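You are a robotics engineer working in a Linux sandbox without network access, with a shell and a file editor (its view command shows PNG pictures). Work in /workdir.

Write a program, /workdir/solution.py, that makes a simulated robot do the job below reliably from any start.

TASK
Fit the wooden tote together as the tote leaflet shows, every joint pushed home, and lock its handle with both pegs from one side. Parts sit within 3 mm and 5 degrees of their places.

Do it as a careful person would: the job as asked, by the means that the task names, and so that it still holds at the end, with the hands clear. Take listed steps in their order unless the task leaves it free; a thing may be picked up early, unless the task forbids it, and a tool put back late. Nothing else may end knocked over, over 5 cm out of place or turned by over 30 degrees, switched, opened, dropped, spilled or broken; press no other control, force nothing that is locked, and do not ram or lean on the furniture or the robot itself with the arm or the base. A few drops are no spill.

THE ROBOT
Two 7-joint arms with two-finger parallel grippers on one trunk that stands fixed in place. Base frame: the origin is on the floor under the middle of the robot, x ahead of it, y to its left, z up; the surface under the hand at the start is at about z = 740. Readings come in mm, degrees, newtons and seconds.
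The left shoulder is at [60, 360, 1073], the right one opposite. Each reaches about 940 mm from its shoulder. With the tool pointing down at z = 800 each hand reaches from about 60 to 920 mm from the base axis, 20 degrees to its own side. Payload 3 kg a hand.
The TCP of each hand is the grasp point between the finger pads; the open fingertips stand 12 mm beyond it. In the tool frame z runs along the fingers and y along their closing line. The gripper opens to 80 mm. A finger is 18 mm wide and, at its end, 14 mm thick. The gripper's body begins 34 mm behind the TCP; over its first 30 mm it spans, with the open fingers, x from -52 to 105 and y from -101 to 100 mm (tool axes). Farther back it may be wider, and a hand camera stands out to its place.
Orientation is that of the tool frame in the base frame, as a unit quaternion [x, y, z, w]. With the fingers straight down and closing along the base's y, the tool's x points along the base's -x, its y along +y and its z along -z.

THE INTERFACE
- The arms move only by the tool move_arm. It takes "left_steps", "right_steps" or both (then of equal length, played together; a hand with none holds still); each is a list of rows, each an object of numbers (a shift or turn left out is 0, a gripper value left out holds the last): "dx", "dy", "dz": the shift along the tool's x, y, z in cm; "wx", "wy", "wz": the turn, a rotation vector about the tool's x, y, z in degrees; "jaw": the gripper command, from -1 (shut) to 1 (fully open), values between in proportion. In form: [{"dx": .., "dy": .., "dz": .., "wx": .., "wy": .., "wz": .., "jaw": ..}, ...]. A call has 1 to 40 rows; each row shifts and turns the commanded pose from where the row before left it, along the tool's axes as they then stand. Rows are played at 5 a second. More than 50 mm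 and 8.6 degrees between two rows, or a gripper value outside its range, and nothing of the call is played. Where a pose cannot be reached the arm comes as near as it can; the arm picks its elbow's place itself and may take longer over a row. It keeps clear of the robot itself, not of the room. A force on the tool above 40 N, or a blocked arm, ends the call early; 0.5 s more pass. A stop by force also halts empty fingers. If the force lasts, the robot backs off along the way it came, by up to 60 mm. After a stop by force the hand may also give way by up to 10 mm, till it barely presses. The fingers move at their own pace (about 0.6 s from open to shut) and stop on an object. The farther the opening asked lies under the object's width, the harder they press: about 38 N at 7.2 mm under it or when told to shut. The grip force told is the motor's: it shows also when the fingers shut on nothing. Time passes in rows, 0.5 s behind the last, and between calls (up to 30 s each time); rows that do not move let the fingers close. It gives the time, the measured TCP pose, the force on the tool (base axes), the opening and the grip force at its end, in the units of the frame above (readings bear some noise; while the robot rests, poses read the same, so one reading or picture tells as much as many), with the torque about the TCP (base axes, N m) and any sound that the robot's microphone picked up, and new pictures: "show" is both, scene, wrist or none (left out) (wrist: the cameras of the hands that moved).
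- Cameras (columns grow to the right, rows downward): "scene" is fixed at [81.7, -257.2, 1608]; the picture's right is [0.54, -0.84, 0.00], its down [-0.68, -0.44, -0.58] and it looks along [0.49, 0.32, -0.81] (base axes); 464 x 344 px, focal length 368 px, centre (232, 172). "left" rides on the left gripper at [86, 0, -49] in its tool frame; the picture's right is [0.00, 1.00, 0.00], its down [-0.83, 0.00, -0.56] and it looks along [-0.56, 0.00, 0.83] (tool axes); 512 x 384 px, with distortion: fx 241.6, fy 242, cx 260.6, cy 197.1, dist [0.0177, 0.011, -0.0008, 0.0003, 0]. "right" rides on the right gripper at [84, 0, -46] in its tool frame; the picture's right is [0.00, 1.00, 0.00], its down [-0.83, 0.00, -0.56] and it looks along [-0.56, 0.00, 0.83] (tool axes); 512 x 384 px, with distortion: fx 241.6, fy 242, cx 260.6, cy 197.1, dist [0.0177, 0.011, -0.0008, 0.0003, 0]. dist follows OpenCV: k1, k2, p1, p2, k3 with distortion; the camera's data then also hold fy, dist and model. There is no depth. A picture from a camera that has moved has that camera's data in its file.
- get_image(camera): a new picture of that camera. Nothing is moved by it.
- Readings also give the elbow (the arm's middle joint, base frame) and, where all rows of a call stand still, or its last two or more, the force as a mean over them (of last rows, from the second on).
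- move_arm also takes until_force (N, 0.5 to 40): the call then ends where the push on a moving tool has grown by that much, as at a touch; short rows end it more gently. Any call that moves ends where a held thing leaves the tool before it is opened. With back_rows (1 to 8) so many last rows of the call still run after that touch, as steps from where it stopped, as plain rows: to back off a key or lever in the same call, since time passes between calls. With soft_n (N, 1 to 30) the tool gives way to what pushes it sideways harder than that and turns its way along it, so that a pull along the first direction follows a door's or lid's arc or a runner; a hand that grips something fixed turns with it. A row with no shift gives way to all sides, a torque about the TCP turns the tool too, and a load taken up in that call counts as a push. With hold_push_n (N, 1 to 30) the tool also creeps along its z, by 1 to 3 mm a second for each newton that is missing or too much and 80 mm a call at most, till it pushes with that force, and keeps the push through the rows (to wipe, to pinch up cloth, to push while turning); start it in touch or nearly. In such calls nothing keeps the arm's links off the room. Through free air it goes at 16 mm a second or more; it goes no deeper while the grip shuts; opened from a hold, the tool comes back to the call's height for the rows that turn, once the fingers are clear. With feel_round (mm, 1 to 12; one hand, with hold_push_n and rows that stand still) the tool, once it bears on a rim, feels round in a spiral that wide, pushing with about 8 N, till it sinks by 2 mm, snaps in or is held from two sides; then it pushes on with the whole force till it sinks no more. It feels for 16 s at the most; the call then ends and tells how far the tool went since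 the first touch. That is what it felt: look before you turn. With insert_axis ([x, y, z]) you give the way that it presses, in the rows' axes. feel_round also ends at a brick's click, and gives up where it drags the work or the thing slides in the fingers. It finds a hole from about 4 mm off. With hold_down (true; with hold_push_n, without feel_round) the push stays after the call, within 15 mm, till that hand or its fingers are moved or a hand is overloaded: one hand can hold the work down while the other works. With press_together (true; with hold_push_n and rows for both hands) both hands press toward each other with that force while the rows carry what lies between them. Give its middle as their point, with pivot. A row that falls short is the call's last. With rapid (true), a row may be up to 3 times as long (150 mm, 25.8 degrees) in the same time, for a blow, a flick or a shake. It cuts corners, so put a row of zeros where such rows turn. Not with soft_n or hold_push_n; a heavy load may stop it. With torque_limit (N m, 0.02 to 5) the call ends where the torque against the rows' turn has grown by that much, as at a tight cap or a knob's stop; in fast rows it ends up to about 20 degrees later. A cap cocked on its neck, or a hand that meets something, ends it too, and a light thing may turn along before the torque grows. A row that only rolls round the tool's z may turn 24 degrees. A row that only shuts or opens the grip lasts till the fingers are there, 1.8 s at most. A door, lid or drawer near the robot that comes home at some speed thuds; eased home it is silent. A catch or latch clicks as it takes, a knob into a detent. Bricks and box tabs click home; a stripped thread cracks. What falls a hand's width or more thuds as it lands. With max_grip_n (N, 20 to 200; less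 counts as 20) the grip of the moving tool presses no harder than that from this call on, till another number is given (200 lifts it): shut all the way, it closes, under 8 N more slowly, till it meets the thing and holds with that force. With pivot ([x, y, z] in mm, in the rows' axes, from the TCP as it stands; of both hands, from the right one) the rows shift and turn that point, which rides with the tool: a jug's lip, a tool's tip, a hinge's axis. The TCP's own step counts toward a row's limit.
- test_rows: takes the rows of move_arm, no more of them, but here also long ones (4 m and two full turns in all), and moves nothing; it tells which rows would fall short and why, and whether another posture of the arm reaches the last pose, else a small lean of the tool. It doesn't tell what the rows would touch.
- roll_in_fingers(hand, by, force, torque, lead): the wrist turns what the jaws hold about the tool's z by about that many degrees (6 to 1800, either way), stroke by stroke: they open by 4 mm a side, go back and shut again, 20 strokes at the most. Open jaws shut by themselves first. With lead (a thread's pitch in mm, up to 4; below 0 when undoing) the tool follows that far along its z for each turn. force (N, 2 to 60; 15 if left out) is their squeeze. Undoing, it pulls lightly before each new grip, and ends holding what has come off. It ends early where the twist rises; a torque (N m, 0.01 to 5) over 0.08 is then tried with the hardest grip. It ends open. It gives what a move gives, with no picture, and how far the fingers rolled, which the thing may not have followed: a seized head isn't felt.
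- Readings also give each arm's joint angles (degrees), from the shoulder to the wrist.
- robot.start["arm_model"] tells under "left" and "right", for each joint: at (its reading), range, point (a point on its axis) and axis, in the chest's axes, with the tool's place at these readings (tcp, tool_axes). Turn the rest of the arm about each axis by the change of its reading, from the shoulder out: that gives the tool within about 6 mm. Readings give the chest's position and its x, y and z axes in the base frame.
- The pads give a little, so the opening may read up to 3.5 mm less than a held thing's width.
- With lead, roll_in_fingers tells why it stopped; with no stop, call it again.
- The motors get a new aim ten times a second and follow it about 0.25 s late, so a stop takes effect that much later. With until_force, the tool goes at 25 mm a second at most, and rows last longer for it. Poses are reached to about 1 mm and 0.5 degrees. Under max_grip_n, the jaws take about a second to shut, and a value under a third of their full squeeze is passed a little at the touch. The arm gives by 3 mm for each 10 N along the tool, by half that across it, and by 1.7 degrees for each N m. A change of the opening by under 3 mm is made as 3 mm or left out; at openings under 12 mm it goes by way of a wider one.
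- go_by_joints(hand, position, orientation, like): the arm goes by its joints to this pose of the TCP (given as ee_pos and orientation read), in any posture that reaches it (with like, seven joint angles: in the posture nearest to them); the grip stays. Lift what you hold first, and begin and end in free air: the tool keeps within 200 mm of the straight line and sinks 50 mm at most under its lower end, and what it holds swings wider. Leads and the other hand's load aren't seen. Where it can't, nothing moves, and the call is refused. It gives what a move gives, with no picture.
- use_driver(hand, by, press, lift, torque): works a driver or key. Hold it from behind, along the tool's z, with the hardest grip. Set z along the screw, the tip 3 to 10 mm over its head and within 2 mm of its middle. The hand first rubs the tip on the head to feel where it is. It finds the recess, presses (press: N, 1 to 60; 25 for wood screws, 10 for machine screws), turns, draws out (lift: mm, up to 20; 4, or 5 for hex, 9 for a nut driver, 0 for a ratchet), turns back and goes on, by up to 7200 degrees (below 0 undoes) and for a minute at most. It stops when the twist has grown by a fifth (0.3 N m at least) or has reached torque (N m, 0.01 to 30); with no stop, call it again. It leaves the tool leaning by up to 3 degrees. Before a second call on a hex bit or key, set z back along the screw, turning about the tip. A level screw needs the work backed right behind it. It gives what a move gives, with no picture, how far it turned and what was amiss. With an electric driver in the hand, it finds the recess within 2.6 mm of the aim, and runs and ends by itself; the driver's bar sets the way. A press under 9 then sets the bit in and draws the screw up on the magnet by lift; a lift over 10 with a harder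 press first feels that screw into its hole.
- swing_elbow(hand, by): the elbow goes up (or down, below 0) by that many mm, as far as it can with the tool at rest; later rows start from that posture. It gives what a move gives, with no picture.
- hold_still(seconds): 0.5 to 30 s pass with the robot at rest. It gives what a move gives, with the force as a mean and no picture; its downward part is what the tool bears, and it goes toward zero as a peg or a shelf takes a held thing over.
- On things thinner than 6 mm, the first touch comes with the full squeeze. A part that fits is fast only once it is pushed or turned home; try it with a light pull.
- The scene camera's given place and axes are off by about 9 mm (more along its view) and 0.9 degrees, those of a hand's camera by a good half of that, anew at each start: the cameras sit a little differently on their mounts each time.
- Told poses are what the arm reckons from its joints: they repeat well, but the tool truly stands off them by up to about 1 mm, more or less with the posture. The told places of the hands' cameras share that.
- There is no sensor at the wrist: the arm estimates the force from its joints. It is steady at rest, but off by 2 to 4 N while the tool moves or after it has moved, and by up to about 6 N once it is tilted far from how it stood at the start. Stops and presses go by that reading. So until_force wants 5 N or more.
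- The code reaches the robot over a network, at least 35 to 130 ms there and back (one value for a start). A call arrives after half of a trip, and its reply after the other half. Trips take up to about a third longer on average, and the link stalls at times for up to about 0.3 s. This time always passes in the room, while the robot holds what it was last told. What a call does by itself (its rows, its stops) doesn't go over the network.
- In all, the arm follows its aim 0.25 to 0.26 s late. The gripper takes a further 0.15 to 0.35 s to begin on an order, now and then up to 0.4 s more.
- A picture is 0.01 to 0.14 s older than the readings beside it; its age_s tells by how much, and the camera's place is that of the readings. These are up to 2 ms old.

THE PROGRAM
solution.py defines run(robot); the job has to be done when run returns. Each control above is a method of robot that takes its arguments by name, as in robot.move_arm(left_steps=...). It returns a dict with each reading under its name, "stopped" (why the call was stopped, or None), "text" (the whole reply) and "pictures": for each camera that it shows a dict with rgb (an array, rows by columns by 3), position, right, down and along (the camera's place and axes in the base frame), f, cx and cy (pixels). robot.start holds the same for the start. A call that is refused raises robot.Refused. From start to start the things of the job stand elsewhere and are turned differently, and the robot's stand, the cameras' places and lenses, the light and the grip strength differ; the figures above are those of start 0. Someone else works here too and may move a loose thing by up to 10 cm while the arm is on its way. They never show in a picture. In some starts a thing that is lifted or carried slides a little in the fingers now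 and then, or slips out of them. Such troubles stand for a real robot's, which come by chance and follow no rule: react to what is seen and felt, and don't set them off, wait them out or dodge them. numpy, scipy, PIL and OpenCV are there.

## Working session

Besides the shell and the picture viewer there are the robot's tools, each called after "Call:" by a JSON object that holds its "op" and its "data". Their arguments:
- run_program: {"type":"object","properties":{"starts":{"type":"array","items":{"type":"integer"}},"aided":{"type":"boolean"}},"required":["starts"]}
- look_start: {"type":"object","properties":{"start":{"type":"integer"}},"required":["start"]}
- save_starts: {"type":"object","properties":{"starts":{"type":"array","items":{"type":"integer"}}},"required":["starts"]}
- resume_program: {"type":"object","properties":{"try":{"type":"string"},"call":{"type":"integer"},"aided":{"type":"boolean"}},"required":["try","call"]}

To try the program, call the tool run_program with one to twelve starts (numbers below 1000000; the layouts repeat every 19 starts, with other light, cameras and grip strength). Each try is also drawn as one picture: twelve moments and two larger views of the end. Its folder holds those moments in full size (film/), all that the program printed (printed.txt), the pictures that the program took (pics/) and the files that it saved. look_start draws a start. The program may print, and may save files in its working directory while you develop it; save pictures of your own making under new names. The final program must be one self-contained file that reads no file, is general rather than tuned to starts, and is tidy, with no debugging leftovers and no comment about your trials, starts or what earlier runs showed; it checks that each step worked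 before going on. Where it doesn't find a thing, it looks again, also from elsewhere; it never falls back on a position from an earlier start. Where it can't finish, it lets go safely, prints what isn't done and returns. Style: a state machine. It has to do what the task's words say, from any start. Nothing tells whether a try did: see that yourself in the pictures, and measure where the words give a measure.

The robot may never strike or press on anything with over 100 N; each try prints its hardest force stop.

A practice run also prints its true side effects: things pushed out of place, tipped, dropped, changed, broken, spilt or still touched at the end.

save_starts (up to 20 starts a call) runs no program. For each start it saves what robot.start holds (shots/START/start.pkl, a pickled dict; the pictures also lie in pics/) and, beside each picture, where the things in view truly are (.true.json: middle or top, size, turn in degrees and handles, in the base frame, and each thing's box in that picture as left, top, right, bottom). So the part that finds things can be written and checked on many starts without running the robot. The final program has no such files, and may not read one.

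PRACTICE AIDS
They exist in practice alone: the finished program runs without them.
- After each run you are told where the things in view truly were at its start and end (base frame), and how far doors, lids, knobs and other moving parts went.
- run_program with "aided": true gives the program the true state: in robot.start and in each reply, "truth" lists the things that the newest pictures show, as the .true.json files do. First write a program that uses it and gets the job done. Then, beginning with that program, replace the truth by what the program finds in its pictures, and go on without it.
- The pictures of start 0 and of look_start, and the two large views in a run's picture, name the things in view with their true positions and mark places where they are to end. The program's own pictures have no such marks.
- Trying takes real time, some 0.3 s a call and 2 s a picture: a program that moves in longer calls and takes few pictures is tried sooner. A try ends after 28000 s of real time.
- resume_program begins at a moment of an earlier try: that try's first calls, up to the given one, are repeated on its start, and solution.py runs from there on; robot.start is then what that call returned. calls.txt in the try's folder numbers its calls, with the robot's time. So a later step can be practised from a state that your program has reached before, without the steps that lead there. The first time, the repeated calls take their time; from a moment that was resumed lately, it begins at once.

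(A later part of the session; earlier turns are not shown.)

Call:
{"op": "run_program", "data": {"starts": [120,121,122,123,124,125,126,127,128,129,130,131], "aided": true}}

```text
start 120: the program ran to its end; ended at 870 s after 575 calls; force stops 0; side effects: none; picture: runs/055_start120/film.png
truly, at the start (base frame, mm): tote floor middle [584.0, 42.0, 749.0], turned 123.0 degrees; tote end middle [582.0, 455.0, 819.0], turned 0.0 degrees; tote side middle [668.0, -197.0, 788.0], turned -86.0 degrees; tote divider middle [582.0, 351.0, 788.0], turned 0.0 degrees; locking peg middle [498.0, -183.0, 760.0], turned 103.0 degrees; tote end middle [582.0, 403.0, 819.0], turned 0.0 degrees; tote side middle [720.0, -194.0, 788.0], turned -86.0 degrees; tote divider middle [583.0, 301.0, 788.0], turned 0.0 degrees; locking peg middle [510.0, -231.0, 760.0], turned 103.0 degrees; tote lid middle [779.0, 177.0, 756.0], turned 2.0 degrees; tote handle middle [790.0, -91.0, 755.0], turned -91.0 degrees; wing nut middle [559.0, -430.0, 752.0], turned 110.0 degrees; peg rest middle [507.0, -207.0, 750.0], turned -77.0 degrees; wing nut middle [559.0, -505.0, 752.0], turned 110.0 degrees; round spacer middle [632.0, -435.0, 750.0], turned 90.0 degrees; long board stand middle [582.0, 378.0, 758.0], turned -90.0 degrees
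truly, at the end (base frame, mm): tote floor middle [587.0, 43.0, 749.0], turned 123.0 degrees; tote end middle [533.0, 127.0, 817.0], turned 33.0 degrees; tote side middle [629.0, 70.0, 786.0], turned 123.0 degrees; tote divider middle [567.0, 75.0, 786.0], turned 33.0 degrees; locking peg middle [637.0, -44.0, 877.0], turned 123.0 degrees; tote end middle [642.0, -41.0, 817.0], turned -147.0 degrees; tote side middle [545.0, 16.0, 786.0], turned 123.0 degrees; tote divider middle [608.0, 11.0, 786.0], turned 33.0 degrees; locking peg middle [528.0, 124.0, 877.0], turned 123.0 degrees; tote lid middle [587.0, 43.0, 824.0], turned -57.0 degrees; tote handle middle [588.0, 44.0, 878.0], turned 123.0 degrees; wing nut middle [559.0, -430.0, 752.0], turned 110.0 degrees
Trouble: the fingers did not get round the lid.

start 121: the program ran to its end; ended at 651 s after 462 calls; force stops 0; side effects: none; picture: runs/055_start121/film.png
truly, at the start (base frame, mm): tote floor middle [499.0, 98.0, 749.0], turned -66.0 degrees; tote end middle [600.0, 444.0, 819.0], turned -33.0 degrees; tote side middle [655.0, -191.0, 788.0], turned -83.0 degrees; tote divider middle [544.0, 356.0, 788.0], turned -33.0 degrees; locking peg middle [467.0, -143.0, 760.0], turned 81.0 degrees; tote end middle [572.0, 400.0, 819.0], turned -33.0 degrees; tote side middle [707.0, -185.0, 788.0], turned -83.0 degrees; tote divider middle [517.0, 314.0, 788.0], turned -33.0 degrees; locking peg middle [460.0, -191.0, 760.0], turned 81.0 degrees; tote lid middle [745.0, 122.0, 756.0], turned 60.0 degrees; tote handle middle [789.0, -90.0, 755.0], turned -90.0 degrees; peg rest middle [466.0, -167.0, 750.0], turned -99.0 degrees; short board stand middle [681.0, -188.0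, 758.0], turned 7.0 degrees; long board stand middle [558.0, 379.0, 758.0], turned -123.0 degrees; wing nut middle [559.0, -480.0, 752.0], turned 110.0 degrees; tote leaflet middle [940.0, 15.0, 873.0], turned -90.0 degrees
truly, at the end (base frame, mm): tote floor middle [501.0, 100.0, 749.0], turned -66.0 degrees; tote end middle [543.0, 9.0, 817.0], turned 24.0 degrees; tote side middle [456.0, 80.0, 786.0], turned -66.0 degrees; tote divider middle [517.0, 66.0, 786.0], turned 24.0 degrees; locking peg middle [537.0, 7.0, 877.0], turned 114.0 degrees; tote end middle [461.0, 192.0, 817.0], turned -156.0 degrees; tote side middle [547.0, 121.0, 786.0], turned 114.0 degrees; tote divider middle [486.0, 136.0, 786.0], turned 24.0 degrees; locking peg middle [455.0, 190.0, 877.0], turned 114.0 degrees; tote lid middle [501.0, 101.0, 824.0], turned 114.0 degrees; tote handle middle [502.0, 101.0, 878.0], turned -66.0 degrees

start 122: the program ran to its end; ended at 3255 s after 1268 calls; force stops 0; side effects: none; picture: runs/055_start122/film.png
truly, at the start (base frame, mm): tote floor middle [600.0, 164.0, 749.0], turned 47.0 degrees; tote end middle [646.0, 514.0, 819.0], turned -19.0 degrees; tote side middle [696.0, -153.0, 788.0], turned -91.0 degrees; tote divider middle [612.0, 416.0, 788.0], turned -19.0 degrees; locking peg middle [519.0, -82.0, 760.0], turned 72.0 degrees; tote end middle [629.0, 465.0, 819.0], turned -19.0 degrees; tote side middle [748.0, -154.0, 788.0], turned -91.0 degrees; tote divider middle [595.0, 369.0, 788.0], turned -19.0 degrees; locking peg middle [504.0, -128.0, 760.0], turned 72.0 degrees; tote lid middle [805.0, 346.0, 756.0], turned -5.0 degrees; tote handle middle [818.0, -38.0, 755.0], turned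 -89.0 degrees; long board stand middle [620.0, 441.0, 758.0], turned -109.0 degrees; short board stand middle [722.0, -153.0, 758.0], turned -1.0 degrees; peg rest middle [514.0, -106.0, 750.0], turned -108.0 degrees; wing nut middle [609.0, -430.0, 752.0], turned 110.0 degrees; round spacer middle [682.0, -435.0, 750.0], turned 90.0 degrees
truly, at the end (base frame, mm): tote floor middle [600.0, 164.0, 749.0], turned 47.0 degrees; tote end middle [669.0, 237.0, 817.0], turned 137.0 degrees; tote side middle [637.0, 131.0, 786.0], turned -133.0 degrees; tote divider middle [695.0, 424.0, 770.0], turned -28.0 degrees; locking peg middle [519.0, -82.0, 760.0], turned 72.0 degrees; tote end middle [531.0, 91.0, 817.0], turned -43.0 degrees; tote side middle [563.0, 199.0, 786.0], turned -133.0 degrees; tote divider middle [595.0, 369.0, 788.0], turned -19.0 degrees; locking peg middle [504.0, -128.0, 760.0], turned 72.0 degrees; tote lid middle [805.0, 346.0, 756.0], turned -5.0 degrees; tote handle middle [818.0, -38.0, 755.0], turned -89.0 degrees
Trouble: the hand was stopped as it rose.
Trouble: the divider is not found.
Trouble: the divider is not found.
Trouble: the divider is not found.
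Trouble: the divider is not found.
Trouble: the divider is not found.
Trouble: the divider is not found.
Trouble: the divider is not found.
Trouble: the divider is not found.
Trouble: the divider is not found.
Not fitted: divider, divider, lid, handle, peg, peg.

start 123: the program ran to its end; ended at 706 s after 492 calls; force stops 0; side effects: none; picture: runs/055_start123/film.png
truly, at the start (base frame, mm): tote floor middle [495.0, 185.0, 749.0], turned -5.0 degrees; tote end middle [639.0, 511.0, 819.0], turned 5.0 degrees; tote side middle [641.0, -120.0, 788.0], turned -90.0 degrees; tote divider middle [647.0, 408.0, 788.0], turned 5.0 degrees; locking peg middle [515.0, -43.0, 760.0], turned 70.0 degrees; tote end middle [643.0, 460.0, 819.0], turned 5.0 degrees; tote side middle [693.0, -120.0, 788.0], turned -90.0 degrees; tote divider middle [652.0, 358.0, 788.0], turned 5.0 degrees; locking peg middle [498.0, -89.0, 760.0], turned 70.0 degrees; tote lid middle [757.0, 163.0, 756.0], turned -33.0 degrees; tote handle middle [784.0, -69.0, 755.0], turned 100.0 degrees; long board stand middle [645.0, 435.0, 758.0], turned -85.0 degrees; peg rest middle [509.0, -67.0, 750.0], turned -110.0 degrees; short board stand middle [667.0, -120.0, 758.0], turned 0.0 degrees; wing nut middle [559.0, -380.0, 752.0], turned 110.0 degrees; tote leaflet middle [945.0, 183.0, 873.0], turned -91.0 degrees
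truly, at the end (base frame, mm): tote floor middle [495.0, 185.0, 749.0], turned -5.0 degrees; tote end middle [595.0, 177.0, 817.0], turned 85.0 degrees; tote side middle [492.0, 135.0, 786.0], turned 175.0 degrees; tote divider middle [458.0, 188.0, 786.0], turned -95.0 degrees; locking peg middle [396.0, 188.0, 877.0], turned 175.0 degrees; tote end middle [396.0, 194.0, 817.0], turned -95.0 degrees; tote side middle [500.0, 235.0, 786.0], turned -5.0 degrees; tote divider middle [533.0, 182.0, 786.0], turned -95.0 degrees; locking peg middle [595.0, 171.0, 877.0], turned 175.0 degrees; tote lid middle [495.0, 185.0, 824.0], turned 175.0 degrees; tote handle middle [495.0, 186.0, 878.0], turned -5.0 degrees; wing nut middle [559.0, -455.0, 752.0], turned 110.0 degrees; wing nut middle [559.0, -380.0, 752.0], turned 110.0 degrees

start 124: the program ran to its end; ended at 718 s after 497 calls; force stops 0; side effects: none; picture: runs/055_start124/film.png
truly, at the start (base frame, mm): tote floor middle [455.0, 157.0, 749.0], turned 11.0 degrees; tote end middle [587.0, 451.0, 819.0], turned -26.0 degrees; tote side middle [645.0, -102.0, 788.0], turned -90.0 degrees; tote divider middle [542.0, 358.0, 788.0], turned -26.0 degrees; locking peg middle [565.0, -55.0, 760.0], turned 68.0 degrees; tote end middle [565.0, 405.0, 819.0], turned -26.0 degrees; tote side middle [697.0, -102.0, 788.0], turned -90.0 degrees; tote divider middle [520.0, 313.0, 788.0], turned -26.0 degrees; locking peg middle [546.0, -101.0, 760.0], turned 68.0 degrees; tote lid middle [776.0, 340.0, 756.0], turned 10.0 degrees; tote handle middle [757.0, 54.0, 755.0], turned -93.0 degrees; peg rest middle [558.0, -79.0, 750.0], turned -112.0 degrees; short board stand middle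 [671.0, -102.0, 758.0], turned 0.0 degrees; long board stand middle [554.0, 382.0, 758.0], turned -116.0 degrees; wing nut middle [559.0, -330.0, 752.0], turned 110.0 degrees; round spacer middle [632.0, -335.0, 750.0], turned 90.0 degrees
truly, at the end (base frame, mm): tote floor middle [456.0, 156.0, 749.0], turned 12.0 degrees; tote end middle [358.0, 136.0, 817.0], turned -78.0 degrees; tote side middle [446.0, 204.0, 786.0], turned 12.0 degrees; tote divider middle [419.0, 148.0, 786.0], turned -78.0 degrees; locking peg middle [356.0, 142.0, 877.0], turned 12.0 degrees; tote end middle [554.0, 176.0, 817.0], turned -78.0 degrees; tote side middle [466.0, 107.0, 786.0], turned -168.0 degrees; tote divider middle [493.0, 163.0, 786.0], turned 102.0 degrees; locking peg middle [553.0, 181.0, 877.0], turned 11.0 degrees; tote lid middle [457.0, 156.0, 824.0], turned -168.0 degrees; tote handle middle [456.0, 155.0, 878.0], turned -169.0 degrees; wing nut middle [559.0, -405.0, 752.0], turned 110.0 degrees

start 125: the program ran to its end; ended at 827 s after 551 calls; force stops 0; side effects: none; picture: runs/055_start125/film.png
truly, at the start (base frame, mm): tote floor middle [624.0, 83.0, 749.0], turned -89.0 degrees; tote end middle [609.0, 436.0, 819.0], turned 26.0 degrees; tote side middle [700.0, -224.0, 788.0], turned -112.0 degrees; tote divider middle [654.0, 343.0, 788.0], turned 26.0 degrees; locking peg middle [519.0, -197.0, 760.0], turned 97.0 degrees; tote end middle [631.0, 389.0, 819.0], turned 26.0 degrees; tote side middle [748.0, -243.0, 788.0], turned -112.0 degrees; tote divider middle [676.0, 298.0, 788.0], turned 26.0 degrees; locking peg middle [525.0, -246.0, 760.0], turned 97.0 degrees; tote lid middle [774.0, 142.0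, 756.0], turned -17.0 degrees; tote handle middle [444.0, 66.0, 755.0], turned -70.0 degrees; wing nut middle [559.0, -480.0, 752.0], turned 110.0 degrees; round spacer middle [632.0, -485.0, 750.0], turned 90.0 degrees; round spacer middle [702.0, -485.0, 750.0], turned 90.0 degrees; peg rest middle [525.0, -221.0, 750.0], turned -83.0 degrees; wing nut middle [559.0, -555.0, 752.0], turned 110.0 degrees
truly, at the end (base frame, mm): tote floor middle [629.0, 83.0, 749.0], turned -89.0 degrees; tote end middle [627.0, 183.0, 817.0], turned 1.0 degrees; tote side middle [679.0, 84.0, 786.0], turned -89.0 degrees; tote divider middle [628.0, 121.0, 786.0], turned 1.0 degrees; locking peg middle [621.0, 183.0, 877.0], turned 91.0 degrees; tote end middle [632.0, -17.0, 817.0], turned 1.0 degrees; tote side middle [579.0, 82.0, 786.0], turned -89.0 degrees; tote divider middle [630.0, 45.0, 786.0], turned -179.0 degrees; locking peg middle [626.0, -17.0, 877.0], turned 91.0 degrees; tote lid middle [629.0, 83.0, 824.0], turned 91.0 degrees; tote handle middle [630.0, 82.0, 878.0], turned -89.0 degrees
Trouble: the handle is not where it was.

start 126: the program ran to its end; ended at 832 s after 561 calls; force stops 1, the hardest at 40 N; side effects: none; picture: runs/055_start126/film.png
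truly, at the start (base frame, mm): tote floor middle [491.0, 181.0, 749.0], turned -59.0 degrees; tote end middle [605.0, 528.0, 819.0], turned -2.0 degrees; tote side middle [648.0, -110.0, 788.0], turned -87.0 degrees; tote divider middle [602.0, 424.0, 788.0], turned -2.0 degrees; locking peg middle [533.0, -163.0, 760.0], turned 83.0 degrees; tote end middle [603.0, 476.0, 819.0], turned -2.0 degrees; tote side middle [700.0, -108.0, 788.0], turned -87.0 degrees; tote divider middle [600.0, 374.0, 788.0], turned -2.0 degrees; locking peg middle [527.0, -211.0, 760.0], turned 83.0 degrees; tote lid middle [719.0, 164.0, 756.0], turned -64.0 degrees; tote handle middle [778.0, -59.0, 755.0], turned 90.0 degrees; long board stand middle [602.0, 451.0, 758.0], turned -92.0 degrees; peg rest middle [533.0, -187.0, 750.0], turned -97.0 degrees; wing nut middle [559.0, -380.0, 752.0], turned 110.0 degrees; round spacer middle [632.0, -385.0, 750.0], turned 90.0 degrees; short board stand middle [674.0, -109.0, 758.0], turned 3.0 degrees
truly, at the end (base frame, mm): tote floor middle [491.0, 183.0, 749.0], turned -59.0 degrees; tote end middle [543.0, 97.0, 817.0], turned -149.0 degrees; tote side middle [448.0, 157.0, 786.0], turned -59.0 degrees; tote divider middle [472.0, 215.0, 786.0], turned 31.0 degrees; locking peg middle [445.0, 272.0, 877.0], turned -59.0 degrees; tote end middle [440.0, 269.0, 817.0], turned -149.0 degrees; tote side middle [534.0, 208.0, 786.0], turned -59.0 degrees; tote divider middle [511.0, 150.0, 786.0], turned 31.0 degrees; locking peg middle [548.0, 100.0, 877.0], turned -59.0 degrees; tote lid middle [491.0, 183.0, 824.0], turned -59.0 degrees; tote handle middle [491.0, 183.0, 878.0], turned 121.0 degrees; wing nut middle [559.0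, -455.0, 752.0], turned 110.0 degrees; wing nut middle [559.0, -380.0, 752.0], turned 110.0 degrees
Trouble: the lid slipped out of the fingers.

start 127: the program ran to its end; ended at 849 s after 546 calls; force stops 0; side effects: none; picture: runs/055_start127/film.png
truly, at the start (base frame, mm): tote floor middle [529.0, 172.0, 749.0], turned -146.0 degrees; tote end middle [647.0, 535.0, 819.0], turned 18.0 degrees; tote side middle [652.0, -161.0, 788.0], turned -96.0 degrees; tote divider middle [678.0, 436.0, 788.0], turned 18.0 degrees; locking peg middle [566.0, -159.0, 760.0], turned 72.0 degrees; tote end middle [662.0, 485.0, 819.0], turned 18.0 degrees; tote side middle [704.0, -167.0, 788.0], turned -96.0 degrees; tote divider middle [693.0, 388.0, 788.0], turned 18.0 degrees; locking peg middle [551.0, -205.0, 760.0], turned 72.0 degrees; tote lid middle [761.0, 211.0, 756.0], turned -13.0 degrees; tote handle middle [792.0, -25.0, 755.0], turned -85.0 degrees; wing nut middle [559.0, -380.0, 752.0], turned 110.0 degrees; round spacer middle [632.0, -385.0, 750.0], turned 90.0 degrees; wing nut middle [559.0, -455.0, 752.0], turned 110.0 degrees; round spacer middle [632.0, -455.0, 750.0], turned 90.0 degrees; peg rest middle [562.0, -183.0, 750.0], turned -108.0 degrees
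truly, at the end (base frame, mm): tote floor middle [530.0, 172.0, 749.0], turned -146.0 degrees; tote end middle [614.0, 227.0, 817.0], turned 124.0 degrees; tote side middle [503.0, 214.0, 786.0], turned 34.0 degrees; tote divider middle [562.0, 193.0, 786.0], turned -56.0 degrees; locking peg middle [444.0, 122.0, 877.0], turned 34.0 degrees; tote end middle [447.0, 117.0, 817.0], turned -56.0 degrees; tote side middle [559.0, 130.0, 786.0], turned -146.0 degrees; tote divider middle [499.0, 151.0, 786.0], turned -57.0 degrees; locking peg middle [611.0, 232.0, 877.0], turned 34.0 degrees; tote lid middle [532.0, 172.0, 824.0], turned 34.0 degrees; tote handle middle [531.0, 172.0, 878.0], turned -146.0 degrees; wing nut middle [559.0, -455.0, 752.0], turned 110.0 degrees; wing nut middle [559.0, -380.0, 752.0], turned 110.0 degrees
Trouble: the peg is not seen in its joint.

start 128: the program ran to its end; ended at 734 s after 492 calls; force stops 0; side effects: none; picture: runs/055_start128/film.png
truly, at the start (base frame, mm): tote floor middle [528.0, 81.0, 749.0], turned 147.0 degrees; tote end middle [596.0, 419.0, 819.0], turned -25.0 degrees; tote side middle [649.0, -163.0, 788.0], turned -88.0 degrees; tote divider middle [551.0, 325.0, 788.0], turned -25.0 degrees; locking peg middle [536.0, -133.0, 760.0], turned 57.0 degrees; tote end middle [573.0, 372.0, 819.0], turned -25.0 degrees; tote side middle [701.0, -162.0, 788.0], turned -88.0 degrees; tote divider middle [530.0, 280.0, 788.0], turned -25.0 degrees; locking peg middle [509.0, -174.0, 760.0], turned 57.0 degrees; tote lid middle [739.0, 274.0, 756.0], turned -4.0 degrees; tote handle middle [815.0, -31.0, 755.0], turned -92.0 degrees; peg rest middle [525.0, -155.0, 750.0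], turned -123.0 degrees; wing nut middle [559.0, -430.0, 752.0], turned 110.0 degrees; short board stand middle [675.0, -162.0, 758.0], turned 2.0 degrees; round spacer middle [632.0, -435.0, 750.0], turned 90.0 degrees; wing nut middle [559.0, -505.0, 752.0], turned 110.0 degrees
truly, at the end (base frame, mm): tote floor middle [530.0, 83.0, 749.0], turned 147.0 degrees; tote end middle [447.0, 138.0, 817.0], turned 57.0 degrees; tote side middle [503.0, 41.0, 786.0], turned -33.0 degrees; tote divider middle [498.0, 104.0, 786.0], turned 57.0 degrees; locking peg middle [611.0, 23.0, 877.0], turned 146.0 degrees; tote end middle [614.0, 28.0, 817.0], turned -123.0 degrees; tote side middle [558.0, 124.0, 786.0], turned -33.0 degrees; tote divider middle [562.0, 62.0, 786.0], turned 57.0 degrees; locking peg middle [444.0, 133.0, 877.0], turned 146.0 degrees; tote lid middle [531.0, 83.0, 824.0], turned 146.0 degrees; tote handle middle [531.0, 82.0, 878.0], turned -33.0 degrees; wing nut middle [559.0, -430.0, 752.0], turned 110.0 degrees

start 129: the program ran to its end; ended at 1169 s after 742 calls; force stops 0; side effects: none; picture: runs/055_start129/film.png
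truly, at the start (base frame, mm): tote floor middle [700.0, 171.0, 749.0], turned -90.0 degrees; tote end middle [648.0, 501.0, 819.0], turned -33.0 degrees; tote side middle [705.0, -153.0, 788.0], turned -93.0 degrees; tote divider middle [592.0, 414.0, 788.0], turned -33.0 degrees; locking peg middle [597.0, -108.0, 760.0], turned 79.0 degrees; tote end middle [620.0, 457.0, 819.0], turned -33.0 degrees; tote side middle [757.0, -156.0, 788.0], turned -93.0 degrees; tote divider middle [565.0, 372.0, 788.0], turned -33.0 degrees; locking peg middle [588.0, -156.0, 760.0], turned 79.0 degrees; tote lid middle [832.0, 240.0, 756.0], turned 0.0 degrees; tote handle middle [503.0, 61.0, 755.0], turned -88.0 degrees; wing nut middle [609.0, -380.0, 752.0], turned 110.0 degrees; peg rest middle [595.0, -133.0, 750.0], turned -101.0 degrees; round spacer middle [682.0, -385.0, 750.0], turned 90.0 degrees; wing nut middle [609.0, -455.0, 752.0], turned 110.0 degrees; long board stand middle [607.0, 436.0, 758.0], turned -123.0 degrees
truly, at the end (base frame, mm): tote floor middle [644.0, 119.0, 749.0], turned -84.0 degrees; tote end middle [633.0, 218.0, 817.0], turned -174.0 degrees; tote side middle [693.0, 124.0, 786.0], turned -84.0 degrees; tote divider middle [640.0, 157.0, 786.0], turned 6.0 degrees; locking peg middle [627.0, 218.0, 877.0], turned 96.0 degrees; tote end middle [654.0, 19.0, 817.0], turned -174.0 degrees; tote side middle [594.0, 113.0, 786.0], turned -84.0 degrees; tote divider middle [647.0, 81.0, 786.0], turned 6.0 degrees; locking peg middle [648.0, 19.0, 877.0], turned 96.0 degrees; tote lid middle [643.0, 119.0, 824.0], turned 96.0 degrees; tote handle middle [644.0, 119.0, 878.0], turned -84.0 degrees
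Trouble: the divider did not go in.

start 130: the program ran to its end; ended at 879 s after 591 calls; force stops 0; side effects: none; picture: runs/055_start130/film.png
truly, at the start (base frame, mm): tote floor middle [530.0, 275.0, 749.0], turned 6.0 degrees; tote end middle [597.0, 576.0, 819.0], turned 31.0 degrees; tote side middle [695.0, -116.0, 788.0], turned -92.0 degrees; tote divider middle [650.0, 487.0, 788.0], turned 31.0 degrees; locking peg middle [580.0, -87.0, 760.0], turned 52.0 degrees; tote end middle [624.0, 532.0, 819.0], turned 31.0 degrees; tote side middle [747.0, -118.0, 788.0], turned -92.0 degrees; tote divider middle [676.0, 444.0, 788.0], turned 31.0 degrees; locking peg middle [550.0, -126.0, 760.0], turned 52.0 degrees; tote lid middle [768.0, 334.0, 756.0], turned -98.0 degrees; tote handle middle [826.0, 92.0, 755.0], turned -86.0 degrees; peg rest middle [568.0, -108.0, 750.0], turned -128.0 degrees; wing nut middle [609.0, -330.0, 752.0], turned 110.0 degrees; round spacer middle [682.0, -335.0, 750.0], turned 90.0 degrees; short board stand middle [721.0, -117.0, 758.0], turned -2.0 degrees; wing nut middle [609.0, -405.0, 752.0], turned 110.0 degrees
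truly, at the end (base frame, mm): tote floor middle [533.0, 278.0, 749.0], turned 6.0 degrees; tote end middle [632.0, 288.0, 817.0], turned -84.0 degrees; tote side middle [528.0, 328.0, 786.0], turned -174.0 degrees; tote divider middle [495.0, 274.0, 786.0], turned -84.0 degrees; locking peg middle [434.0, 262.0, 877.0], turned -174.0 degrees; tote end middle [433.0, 268.0, 817.0], turned 96.0 degrees; tote side middle [538.0, 228.0, 786.0], turned -174.0 degrees; tote divider middle [571.0, 282.0, 786.0], turned -84.0 degrees; locking peg middle [633.0, 282.0, 877.0], turned -174.0 degrees; tote lid middle [533.0, 277.0, 824.0], turned 6.0 degrees; tote handle middle [533.0, 278.0, 878.0], turned -175.0 degrees

start 131: the program ran to its end; ended at 765 s after 494 calls; force stops 0; side effects: none; picture: runs/055_start131/film.png
truly, at the start (base frame, mm): tote floor middle [527.0, 168.0, 749.0], turned 97.0 degrees; tote end middle [610.0, 504.0, 819.0], turned -23.0 degrees; tote side middle [658.0, -144.0, 788.0], turned -87.0 degrees; tote divider middle [570.0, 408.0, 788.0], turned -23.0 degrees; locking peg middle [464.0, -51.0, 760.0], turned 59.0 degrees; tote end middle [590.0, 456.0, 819.0], turned -23.0 degrees; tote side middle [710.0, -142.0, 788.0], turned -87.0 degrees; tote divider middle [551.0, 362.0, 788.0], turned -23.0 degrees; locking peg middle [439.0, -93.0, 760.0], turned 59.0 degrees; tote lid middle [754.0, 235.0, 756.0], turned -6.0 degrees; tote handle middle [781.0, -115.0, 755.0], turned -83.0 degrees; peg rest middle [454.0, -73.0, 750.0], turned -121.0 degrees; wing nut middle [559.0, -380.0, 752.0], turned 110.0 degrees; round spacer middle [632.0, -385.0, 750.0], turned 90.0 degrees; short board stand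 middle [684.0, -143.0, 758.0], turned 3.0 degrees; wing nut middle [559.0, -455.0, 752.0], turned 110.0 degrees
truly, at the end (base frame, mm): tote floor middle [550.0, 182.0, 749.0], turned 100.0 degrees; tote end middle [533.0, 281.0, 817.0], turned -170.0 degrees; tote side middle [501.0, 174.0, 786.0], turned -80.0 degrees; tote divider middle [543.0, 220.0, 786.0], turned 10.0 degrees; locking peg middle [561.0, 83.0, 877.0], turned 100.0 degrees; tote end middle [567.0, 84.0, 817.0], turned -170.0 degrees; tote side middle [599.0, 191.0, 786.0], turned -80.0 degrees; tote divider middle [556.0, 145.0, 786.0], turned -170.0 degrees; locking peg middle [527.0, 280.0, 877.0], turned 100.0 degrees; tote lid middle [550.0, 183.0, 824.0], turned -80.0 degrees; tote handle middle [550.0, 182.0, 878.0], turned -80.0 degrees; wing nut middle [559.0, -455.0, 752.0], turned 110.0 degrees; wing nut middle [559.0, -380.0, 752.0], turned 110.0 degrees
```

```bash
cd /workdir && grep -n -m1 -B32 -A50 'Trouble' runs/055_start122/log.txt | cut -c1-220
```

```text
121-  in hand 40 m 0.92/68 [-0.3 -0.1  0.1 -0.   0.4  0.1] 11.8
122-  tote m 0.83/779 [ 0.1 -0.9 -0.6 -0.2 -0.1 -0. ] true-est [ 0.5 -0.3  0.6]
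123-  askew [-0.01 -0.04  0.38  0.21  0.37 -0.04]
124-  in hand 41 m 0.93/68 [-0.2 -0.1  0.1 -0.   0.4  0.1] 11.8
125-  tote m 0.83/1097 [ 0.2 -0.8 -0.6 -0.2 -0.1 -0. ] true-est [ 0.5 -0.3  0.6]
126-  askew [ 0.5  -0.28  0.27 -0.28 -0.12 -0.19]
127-    from [-0.06 -0.67 58.57]
128-== insert t=266.4 real=390
129-     [ 6.   0.  52.3] [ 6.11 -0.66 52.18] [-1.2 -0.2 -0.6] -0.4
130-     [ 6.  0. 47.] [ 6.34 -0.47 47.28] [-0.1 -0.1 -0.4] 0.1
131-     [ 0.   0.  24.3] [ 0.34 -0.52 26.57] [-1.5  1.   4.2] 4.3
132-     [ 0.  0. 31.] [ 0.36 -0.42 30.67] [-0.8  0.4  0.2] -0.2
133-  in hand 42 m 0.93/68 [-0.2 -0.1  0.  -0.   0.3  0.1] 11.8
134-     [ 0.8  0.  24.3] [ 0.85 -0.81 24.37] [-0.7  1.8  1.5] 0.8
135-     [ 0.8  0.  19. ] [ 0.59 -0.53 19.27] [-0.8  0.9  0.9] 0.7
136-     [0.8 0.  2. ] [ 1.05 -0.46  2.37] [ 0.2 -0.5  0.9] 0.8
137-     [ 0.8  0.  -8. ] [ 1.25 -0.35  0.07] [-6.2  0.2 13.6] 14.5
138-     [0.8 0.  0. ] [ 1.2  -0.33  0.57] [ 0.1 -0.2  1.2] 1.1
139-== release t=282.7 real=413
140-== check t=286.1 real=415
141-  tote m 0.87/446 [-0.3  0.7 -0.   0.2 -0.   0.2] true-est [-0.2  0.   0. ]
142-  seated 43 m 0.94/184 [ 0.8  0.1 -0.5  0.  -0.3 -0.1] true-est [0.  0.6 0.4] short 0.2 
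143-== choose t=287.1 real=417
144-choose divider left 6.9 ((30, 0, 49), 0, 40, 0, 0) 14
145-== fetch t=287.1 real=419
146-  see divider 45 m 1.00/283 [ 0.1 -0.7 -0.2 -0.6 -1.5 -0.2] true-est [ 0.5 -0.1  0.8]
147-  see divider 46 m 0.99/378 [-0.7 -0.   0.1 -0.1  1.   0.1] true-est [ 0.7 -0.1  0.7]
148-  gap 11.8 [ 0.2 -0.4 -0.2]
149-  in hand 47 m 1.00/56 [-0.4 -0.1 -1.6  0.   0.3  0. ] 11.8
150-  stand m 0.79/363 [-0.8 -0.1 -0.4  0.1  0.1  0.1]
151-== bring t=312.8 real=440
152-    STOP left stopped in row 4 (left hand): the held thing left the tool; the commanded pose is now the measured one
153:Trouble: the hand was stopped as it rose
154-== recover t=313.9 real=441
155-LOST divider [638.6 406.4 972.1] yaw 160.00 tilt [36.46 -0.64] from [611.45 415.78 759.31] yaw -19.33 tilt [ 0.51 -0.63]
156-== search t=322.0 real=447
157-  find floor m 0.85/6274 [-0.  0.  0.  0. -0.  0.] true-est [-0.5 -0.7  0.6]
158-  find long stand m 0.72/1642 [ 0. -0. -0.  0.  0.  0.] 
159-  find short stand m 0.94/1675 [ 0.  0. -0.  0. -0.  0.] true-est [-0.2  0.5  0.6]
160-  find peg rest m 0.88/1462 [ 0. -0.  0.  0. -0.  0.] true-est [-0.9  0.2  0.4]
161-  see divider 53 m 0.44/367 [27.5 -1.2 -3.8 -2.5  0.7  0.7] true-est [-42.7 -38.    4.2]
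162-  hunt divider 24 48 m 0.35/367 [-26.8   2.9  -4.4  -1.3   8.1   5.2] [612.5  416.63 751.32] yaw -13.96 tilt [-8.69 -4.02] true-est [-22.1 -48.5   9.1]
163-  lump [655. 200. 775.]
164-  hunt divider 24 54 m 0.56/454 [  52.4 -229.9   42.9  -68.4  125.5  -46.3] [616.92 182.43 801.85] yaw -133.47 tilt [ -0.34 -36.61] true-est [-35.  198.8   7.7]
165-  lump [735. 410. 760.]
166-  hunt divider 24 57 m 0.46/547 [-208.5  110.7  -32.7 -105.7  -35.7   92. ] [683.55 406.92 757.48] yaw 145.33 tilt [ 5.8 57. ] true-est [-4.5 -6.  12.9]
167-  lump [570. 170. 775.]
168-  hunt divider 24 60 m 0.49/347 [ -63.2   50.  -202.   112.5   27.8  -96.8] [625.07 202.52 803.22] yaw -134.22 tilt [ -0.95 -43.44] true-est [-45.5 181.1   3. ]
169-  see divider 53 m 0.93/352 [-0.1  0.2  0.3  0.4  0.   0.1] true-est [-0.7 -0.1  0.4]
170-  see lid 53 m 0.84/708 [0. 0. 0. 0. 0. 0.] true-est [-0.8 -0.  -0.7]
171-  see handle 53 m 0.98/1132 [ 0.  0.  0. -0.  0.  0.] true-est [-0.6  0.2  0.2]
172-  see peg 53 m 0.84/411 [ 0.1 -0.2  0.1 -0.  -2.1  0.7] true-est [ 0.9  0.1 -0. ]
173-  see peg 53 m 0.81/455 [ 0.1  0.6  0.9  0.  -0.5  0.2] true-est [ 0.3 -1.1 -0.2]
174-  find floor m 0.87/11518 [ 0. -0.  0. -0.  0.  0.] true-est [-0.4 -0.6  0.5]
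175-  find long stand m 0.72/3648 [-0.  0.  0.  0.  0.  0.] 
176-  find short stand m 0.92/2833 [ 0.  0.  0. -0.  0. -0.] true-est [-0.1  0.5  0.7]
177-  find peg rest m 0.87/2740 [ 0.  0.  0. -0. -0.  0.] true-est [-0.9  0.2  0.2]
178-  see divider 68 m 0.37/802 [20.2  0.1 -4.  -0.9  0.  -0.7] true-est [-35.7 -40.8   4.9]
179-  hunt divider 24 48 m 0.33/826 [-16.6  -0.6   0.6  -1.2   2.9   2.2] [614.79 414.13 755.58] yaw -17.93 tilt [-2.5  -2.79] true-est [-21.4 -46.1   4.5]
180-  lump [655. 205. 775.]
181-  hunt divider 24 69 m 0.57/404 [  74.1 -203.9   44.7  -78.   119.8  -37.6] [625.47 198.89 806.88] yaw -128.12 tilt [ -6.5  -36.96] true-est [-46.3 179.4   2.3]
182-  lump [730. 405. 765.]
183-  hunt divider 24 72 m 0.50/548 [-192.5  109.3    1.    27.9  -83.7  -39.4] [683.65 406.68 757.42] yaw -35.69 tilt [ -5.95 -56.98] true-est [-5.  -5.4 12.8]
184-  lump [655. 455. 795.]
185-  hunt divider 24 75 m 0.44/520 [  1.2   6.    2.7   2.2  -2.4 173.3] [685.64 408.46 751.32] yaw 142.83 tilt [ 0.18 57.28] true-est [-7.6 -6.8 18.1]
186-  see divider 68 m 0.92/882 [ 0.   0.   0.2  0.  -0.1  0.1] true-est [-0.7 -0.   0.5]
187-  see lid 68 m 0.87/1354 [0. 0. 0. 0. 0. 0.] true-est [-0.7  0.2 -0.9]
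188-  see handle 68 m 0.96/2022 [ 0.  0.  0.  0. -0.  0.] true-est [-0.5  0.2 -0. ]
189-  see peg 68 m 0.82/741 [ 0.   0.1  0.6 -0.   1.  -0.2] true-est [ 0.9  0.1 -0.5]
190-  see peg 68 m 0.83/799 [ 0.2  0.4  0.2  0.   0.8 -0.5] true-est [ 0.1 -1.1 -0.3]
191-Trouble: the divider is not found
192-== recover t=630.4 real=776
193-== search t=652.4 real=786
194-  find floor m 0.85/6255 [ 0.  0.  0. -0. -0. -0.] true-est [-0.5 -0.5  0.6]
195-  find long stand m 0.72/1641 [ 0.  0.  0.  0. -0. -0.] 
196-  find short stand m 0.93/1671 [-0.  0.  0.  0. -0. -0.] true-est [-0.1  0.7  0.6]
197-  find peg rest m 0.88/1512 [ 0. -0.  0.  0. -0. -0.] true-est [-0.9  0.5  0.5]
198-  see divider 83 m 0.44/366 [27.4 -1.3 -3.3 -1.5  1.  -0. ] true-est [-42.5 -37.2   4.1]
199-  hunt divider 24 78 m 0.37/307 [-19.2   2.1  -2.7  10.5   3.4   3.2] [619.44 413.55 753.36] yaw -16.10 tilt [-3.71  8.36] true-est [-25.  -40.1   7. ]
200-  lump [660. 200. 775.]
201-  hunt divider 24 84 m 0.53/345 [  71.3 -191.1   80.7  -79.4  128.1  -61.4] [635.31 199.97 800.57] yaw -135.54 tilt [  2.45 -36.2 ] true-est [-52.  182.3   9.1]
202-  lump [735. 410. 760.]
203-  hunt divider 24 87 m 0.45/538 [-181.9  111.6  -43.1 -107.2  -39.3   88.9] [684.24 407.32 755.62] yaw 144.51 tilt [ 4.46 57.12] true-est [-5.5 -6.1 14.7]
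```

View /workdir/runs/055_start122/film.png

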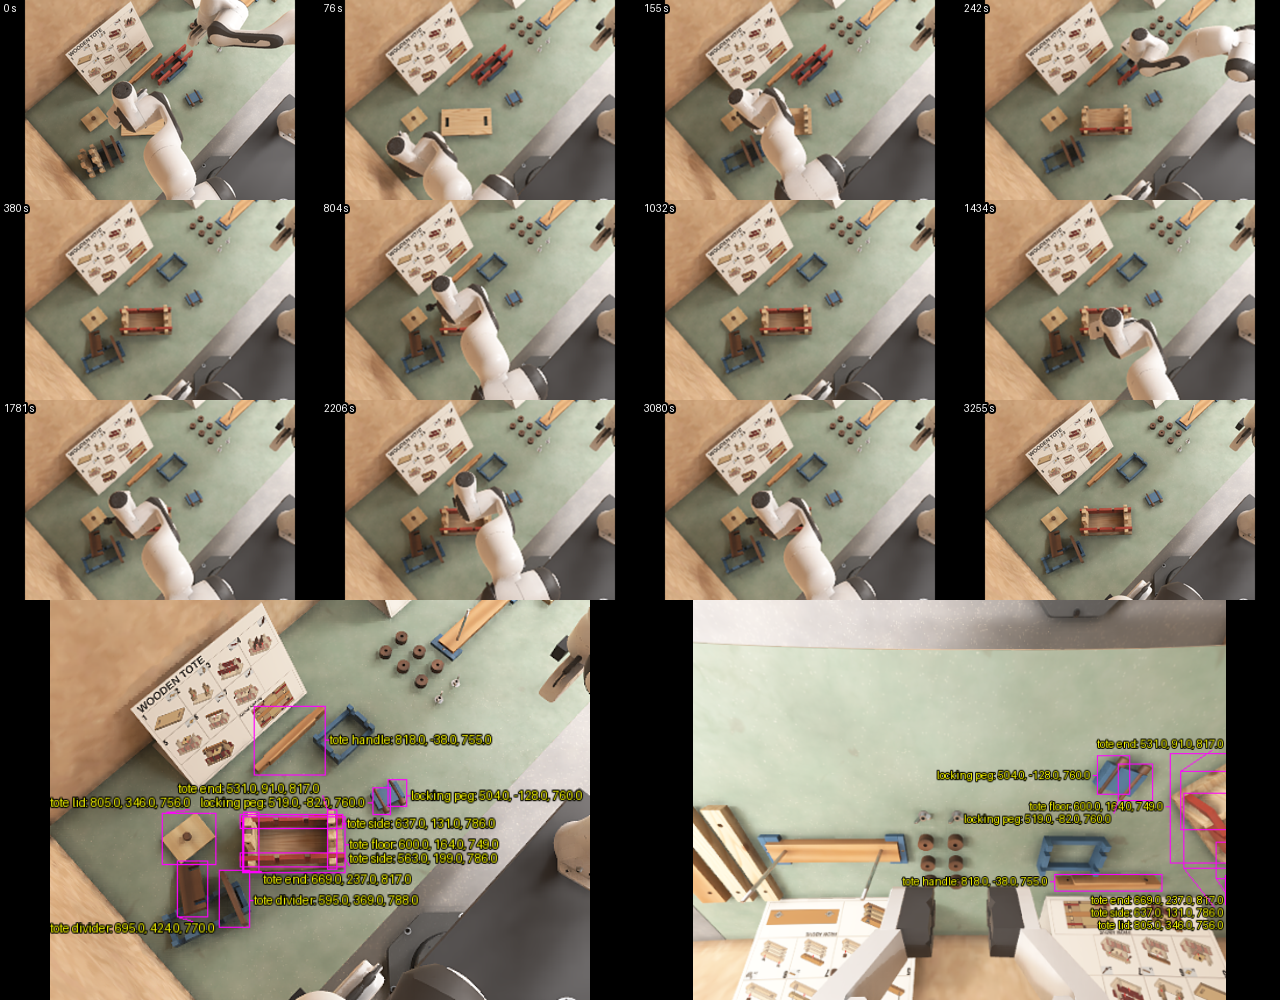

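```bash
cd /workdir/dev && cat t28.py t7.py && python t28.py 3 1.0 055_start122:57 055_start122:58 055_start122:59 055_start122:72 055_start122:73 055_start122:74; cat ../src/25_spot.py
```

```text
from lib import *
V,A=load('/workdir/runs/'+sys.argv[1]); I=[int(a) for a in sys.argv[4:]]
ims=[cv2.putText(cv2.resize(V[i].rgb[:,:,::-1],None,fx=float(sys.argv[3]),fy=float(sys.argv[3])),str(i),(5,18),0,.6,(0,0,255),2) for i in I]
cv2.imwrite('../tmp/m.png',grid(ims,int(sys.argv[2])))
from lib import *
def pic(run,i,k=2):
    V,A=load('/workdir/runs/'+run); v=V[i]; v.arm.mount=v.d['mount']; T=[Thing(k_,p) for k_,p in v.d['things']]
    return draw(v,T,k,label=f'{run} {i}')
if __name__=='__main__': cv2.imwrite('../tmp/m.png',grid([pic(a.split(':')[0],int(a.split(':')[1]),float(sys.argv[2])) for a in sys.argv[3:]],int(sys.argv[1])))
# ---------------------------------------------------------------- searching the pictures

CELL = 4.0
WORKTOP = (280, 1000, -460, 860)        # the searched area: x from, to, y from, to
LOOKS = {"pine": ("pine", "orange"), "orange": ("orange", "pine"), "red": ("red",), "brown": ("brown",)}    # what a paint may be taken for


class Plan:
    """What some views show on level grids over an area of the table."""

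    def __init__(self, views, area=WORKTOP):
        self.views, self.levels = views, {}
        self.xs, self.ys = np.arange(area[0], area[1], CELL), np.arange(area[2], area[3], CELL)

    def shares(self, paint, height):
        """For each cell at that height: the weight of the views that show the paint there, and of all that show the cell."""
        if height not in self.levels:
            cells = np.stack(np.meshgrid(self.xs, self.ys, height, indexing="ij"), -1).reshape(-1, 3)
            shares = np.zeros((len(PAINTS), len(cells)), np.float32)
            for view in self.views:
                pixels, shown = view.project(cells)
                if view.load:
                    shown &= ~view.load.hides(view, cells, -2)
                columns, rows = np.rint(pixels[shown]).astype(int).T
                shares[view.paints[rows, columns], shown] += unit(view.camera[:3, 3] - cells[shown])[:, 2] ** 4
            self.levels[height] = shares.reshape(-1, len(self.xs), len(self.ys))
        return self.levels[height][list(PAINTS).index(paint)], self.levels[height].sum(0)

    def spot(self, things, count=3):
        """Likely places of things that stand together: (score, shift and turn on the table), best first.

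        The things are given as they would rest about the origin.  A place scores where the views show
        the paint of each top face on that face, and at least one view shows another paint beside it.
        """
        boxes = [(np.sort(apply(thing.pose, box), 0), "brown" if thing.kind == "lid" and k > 1 else thing.shape.paint)
                 for thing in things for k, box in enumerate(thing.shape.hull)]
        half = int(max(np.linalg.norm(np.abs(box[:, :2]).max(0)) for box, _ in boxes) / CELL) + 5
        steps = CELL * np.arange(-half, half + 1)
        cells = np.stack(np.meshgrid(steps, steps, indexing="ij"), -1)
        terms, covered, weight = [], np.zeros(cells.shape[:2], bool), 0
        for top, paint in sorted({(round(box[1, 2]), paint) for box, paint in boxes}, reverse=True):
            away = np.min([np.maximum(box[0, :2] - cells, cells - box[1, :2]).max(2) for box, own in boxes
                           if own == paint and round(box[1, 2]) >= top], 0)
            inside, outside = (away <= 0) & ~covered, (away > 4) & (away < 16) & ~covered
            covered |= inside
            if inside.sum() > 15:
                painted, seen = self.shares(paint, top - 2)
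                worth = np.float32(inside.sum() ** 0.25)
                terms.append((painted / (seen + 0.03), inside * worth / np.float32(inside.sum())))
                terms.append((-((painted + 0.02) / (seen + 0.04)) ** 3, outside * worth / np.float32(outside.sum())))
                weight += worth
        size = [cv2.getOptimalDFTSize(len(axis) + half) for axis in (self.xs, self.ys)]
        spectra = [fft.rfft2(evidence, size) for evidence, _ in terms]
        best, best_turn = np.full((len(self.xs), len(self.ys)), -1.0), 0
        for degrees in range(0, 360, 6):
            warp = cv2.getRotationMatrix2D((half, half), degrees + 180, 1)
            total = sum(spectrum * fft.rfft2(cv2.warpAffine(pattern, warp, pattern.shape), size) for spectrum, (_, pattern) in zip(spectra, terms))
            score = fft.irfft2(total, size)[half:half + len(self.xs), half:half + len(self.ys)] / weight
            best_turn, best = np.where(score > best, degrees, best_turn), np.maximum(score, best)
        places = []
        for _ in range(count):
            i, j = np.unravel_index(best.argmax(), best.shape)
            places.append((best[i, j], shift(self.xs[i], self.ys[j]) @ turn(Z, best_turn[i, j])))
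            best[max(i - 5, 0):i + 6, max(j - 5, 0):j + 6] = -1
        return places

    def bare(self):
        """The middles of the cells where the bare table is seen."""
        cells = np.stack(np.meshgrid(self.xs, self.ys, indexing="ij"), -1)
        return cells[ndimage.binary_opening(self.shares("table", TABLE)[0] > 0)]

    def wall(self):
        """How far to the left the table top is seen to reach."""
        beyond = (np.sum(self.shares("table", TABLE)[0] > 0, 0) < 20) & (self.ys > 400)
        return self.ys[np.nonzero(beyond)[0].min(initial=len(self.ys) - 1)] - CELL

    def leaflet(self):
        """How far ahead the foot of the leaflets stands."""
        painted, seen = self.shares("white", TABLE)
        white = ndimage.binary_opening(painted > 0.7 * seen, np.ones((3, 8))) & (self.xs[:, None] > 650)
        return self.xs[np.nonzero(white.sum(1) > 25)[0].min(initial=len(self.xs) - 1)] - CELL


class Cloud:
    """For each point in a box, how the views speak for (1) or against (-1) a part's paint that no known thing accounts for."""

    def __init__(self, views, part, room, box, pitch):
        self.shape, self.corner, self.pitch = part.shape, box[0], pitch
        known, table = [thing for thing in room.things if thing is not part], room.box()[:, :2]
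        cells = np.stack(np.meshgrid(*[np.arange(low, high, pitch) for low, high in box.T], indexing="ij"), -1)
        self.cells = cells.reshape(-1, 3)
        ayes, noes = np.zeros((2, len(self.cells)))
        for view in views:
            pixels, shown = view.project(self.cells)
            for thing in known:
                shown[shown] = ~thing.hides(view, self.cells[shown], -2)
            columns, rows = np.rint(pixels[shown]).astype(int).T
            painted = shown.copy()
            painted[shown] = np.isin(view.paints[rows, columns], [list(PAINTS).index(paint) for paint in LOOKS[part.shape.paint]])
            noes += shown & ~painted
            rays = self.cells - view.camera[:3, 3]
            feet = self.cells + rays * (self.cells[:, 2:] - TABLE) / (-rays[:, 2:]).clip(1)
            painted &= ((feet[:, :2] > table[0]) & (feet[:, :2] < table[1])).all(1)
            for thing in known:
                if thing.shape.paint in LOOKS[part.shape.paint]:
                    painted[painted] = ~thing.hides(view, feet[painted], -3)
            ayes += painted
        votes = ((ayes - 2 * noes) / (ayes + noes + 1)).clip(-1, 1)
        for thing in known:
            local = apply(inv(thing.place()), self.cells)
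            near = ((local > thing.shape.bounds[0]) & (local < thing.shape.bounds[1])).all(1)
            near[near] = thing.shape.distance(local[near]) < -1.5
            votes[near] = -1
        self.votes = votes.reshape(cells.shape[:3])

    def lumps(self, earlier):
        """The middles of the thickest lumps of the paint that an earlier cloud did not have."""
        new = self.votes - ndimage.maximum_filter(earlier.votes, 3).clip(0.3)
        mass = ndimage.gaussian_filter(new.clip(0), self.shape.radius / 6 / self.pitch, mode="constant").ravel()
        for _ in range(3):
            if mass.max() > 0:
                yield (middle := self.cells[mass.argmax()])
                mass[np.linalg.norm((self.cells - middle)[:, :2], axis=1) < self.shape.radius] = 0

    def poses(self):
        """Poses in which the part lies well within the paint, by a random search: some free ones, and some flat on the table."""
        random, middle = np.random.default_rng(0), self.shape.bounds.mean(0)
        points = self.shape.grid[self.shape.distance(self.shape.grid) < 0.5] - middle
        points = 0.94 * random.permutation(points)[:250]

        def worth(places, turns):
            at = (places[:, None] + points @ turns.as_matrix().transpose(0, 2, 1) - self.corner) / self.pitch
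            return ndimage.map_coordinates(self.votes, at.reshape(-1, 3).T, order=1, cval=-1).reshape(len(places), -1).mean(1)

        odds = self.votes.ravel().clip(0) ** 4 + 1e-9
        places, turns = random.choice(self.cells, 8000, p=odds / odds.sum()), Rotation.random(8000, random)
        worths = worth(places, turns)
        for keep, size in zip(np.geomspace(600, 100, 70).astype(int), np.geomspace(7, 0.5, 70)):
            best = np.argsort(-worths)[:keep]
            places, turns, worths = places[best], turns[best], worths[best]
            steps = random.normal(0, size, (keep, 6)) * (random.random((keep, 6)) < 0.5)
            trial = places + steps[:, :3], turns * Rotation.from_rotvec(steps[:, 3:] / (self.shape.bounds[1] - middle)[[2, 0, 0]])
            better = (found := worth(*trial)) > worths
            places[better], turns[better], worths[better] = trial[0][better], trial[1][better], found[better]

        def best_of(places, turns, count):
            poses = []
            for k in np.argsort(-worth(places, turns)):
                pose = twist(np.r_[places[k], turns[k].as_rotvec()]) @ shift(*-middle)
                if len(poses) < count and all(np.abs(apply(pose, points) - apply(other, points)).max() > 8 for other in poses):
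                    poses.append(pose)
            return poses

        poses, headings = best_of(places, turns, 12), np.arctan2(*turns.apply(X).T[1::-1])
        for roll in np.arange(4) * np.pi / 2:
            flat = Rotation.from_rotvec(headings[:, None] * Z) * Rotation.from_rotvec(roll * X)
            heights = TABLE + np.abs(flat.as_matrix()[:, 2]) @ (self.shape.bounds[1] - middle)
            poses += best_of(np.c_[places[:, :2], heights], flat, 3)
        return poses


def kit():
    """The things as they are laid out, in groups that stand together about the origin."""
    board = TABLE + 20
    return [
        [Thing("floor", shift(z=TABLE + 18))],
        [Thing("long stand", shift(z=TABLE)), *[Thing("divider", shift(0, y, board)) for y in (-77, -27)],
         *[Thing("end", shift(0, y, board)) for y in (25, 77)]],
        [Thing("short stand", shift(z=TABLE)), *[Thing("side", shift(0, y, board)) for y in (-26, 26)]],
        [Thing("peg rest", shift(z=TABLE)), *[Thing("peg", shift(-27, y, board)) for y in (-24.5, 24.5)]],
        [Thing("lid", shift(z=TABLE + 6))],
        [Thing("handle", shift(z=TABLE + 15))],
    ]

Traceback (most recent call last):
  File "/workdir/dev/t28.py", line 2, in <module>
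    V,A=load('/workdir/runs/'+sys.argv[1]); I=[int(a) for a in sys.argv[4:]]
        ~~~~^^^^^^^^^^^^^^^^^^^^^^^^^^^^^^
  File "/workdir/dev/lib.py", line 41, in load
    D=pickle.load(open(path+'/views.pkl','rb')); arms={}; V=[]
                  ~~~~^^^^^^^^^^^^^^^^^^^^^^^^
FileNotFoundError: [Errno 2] No such file or directory: '/workdir/runs/3/views.pkl'
```

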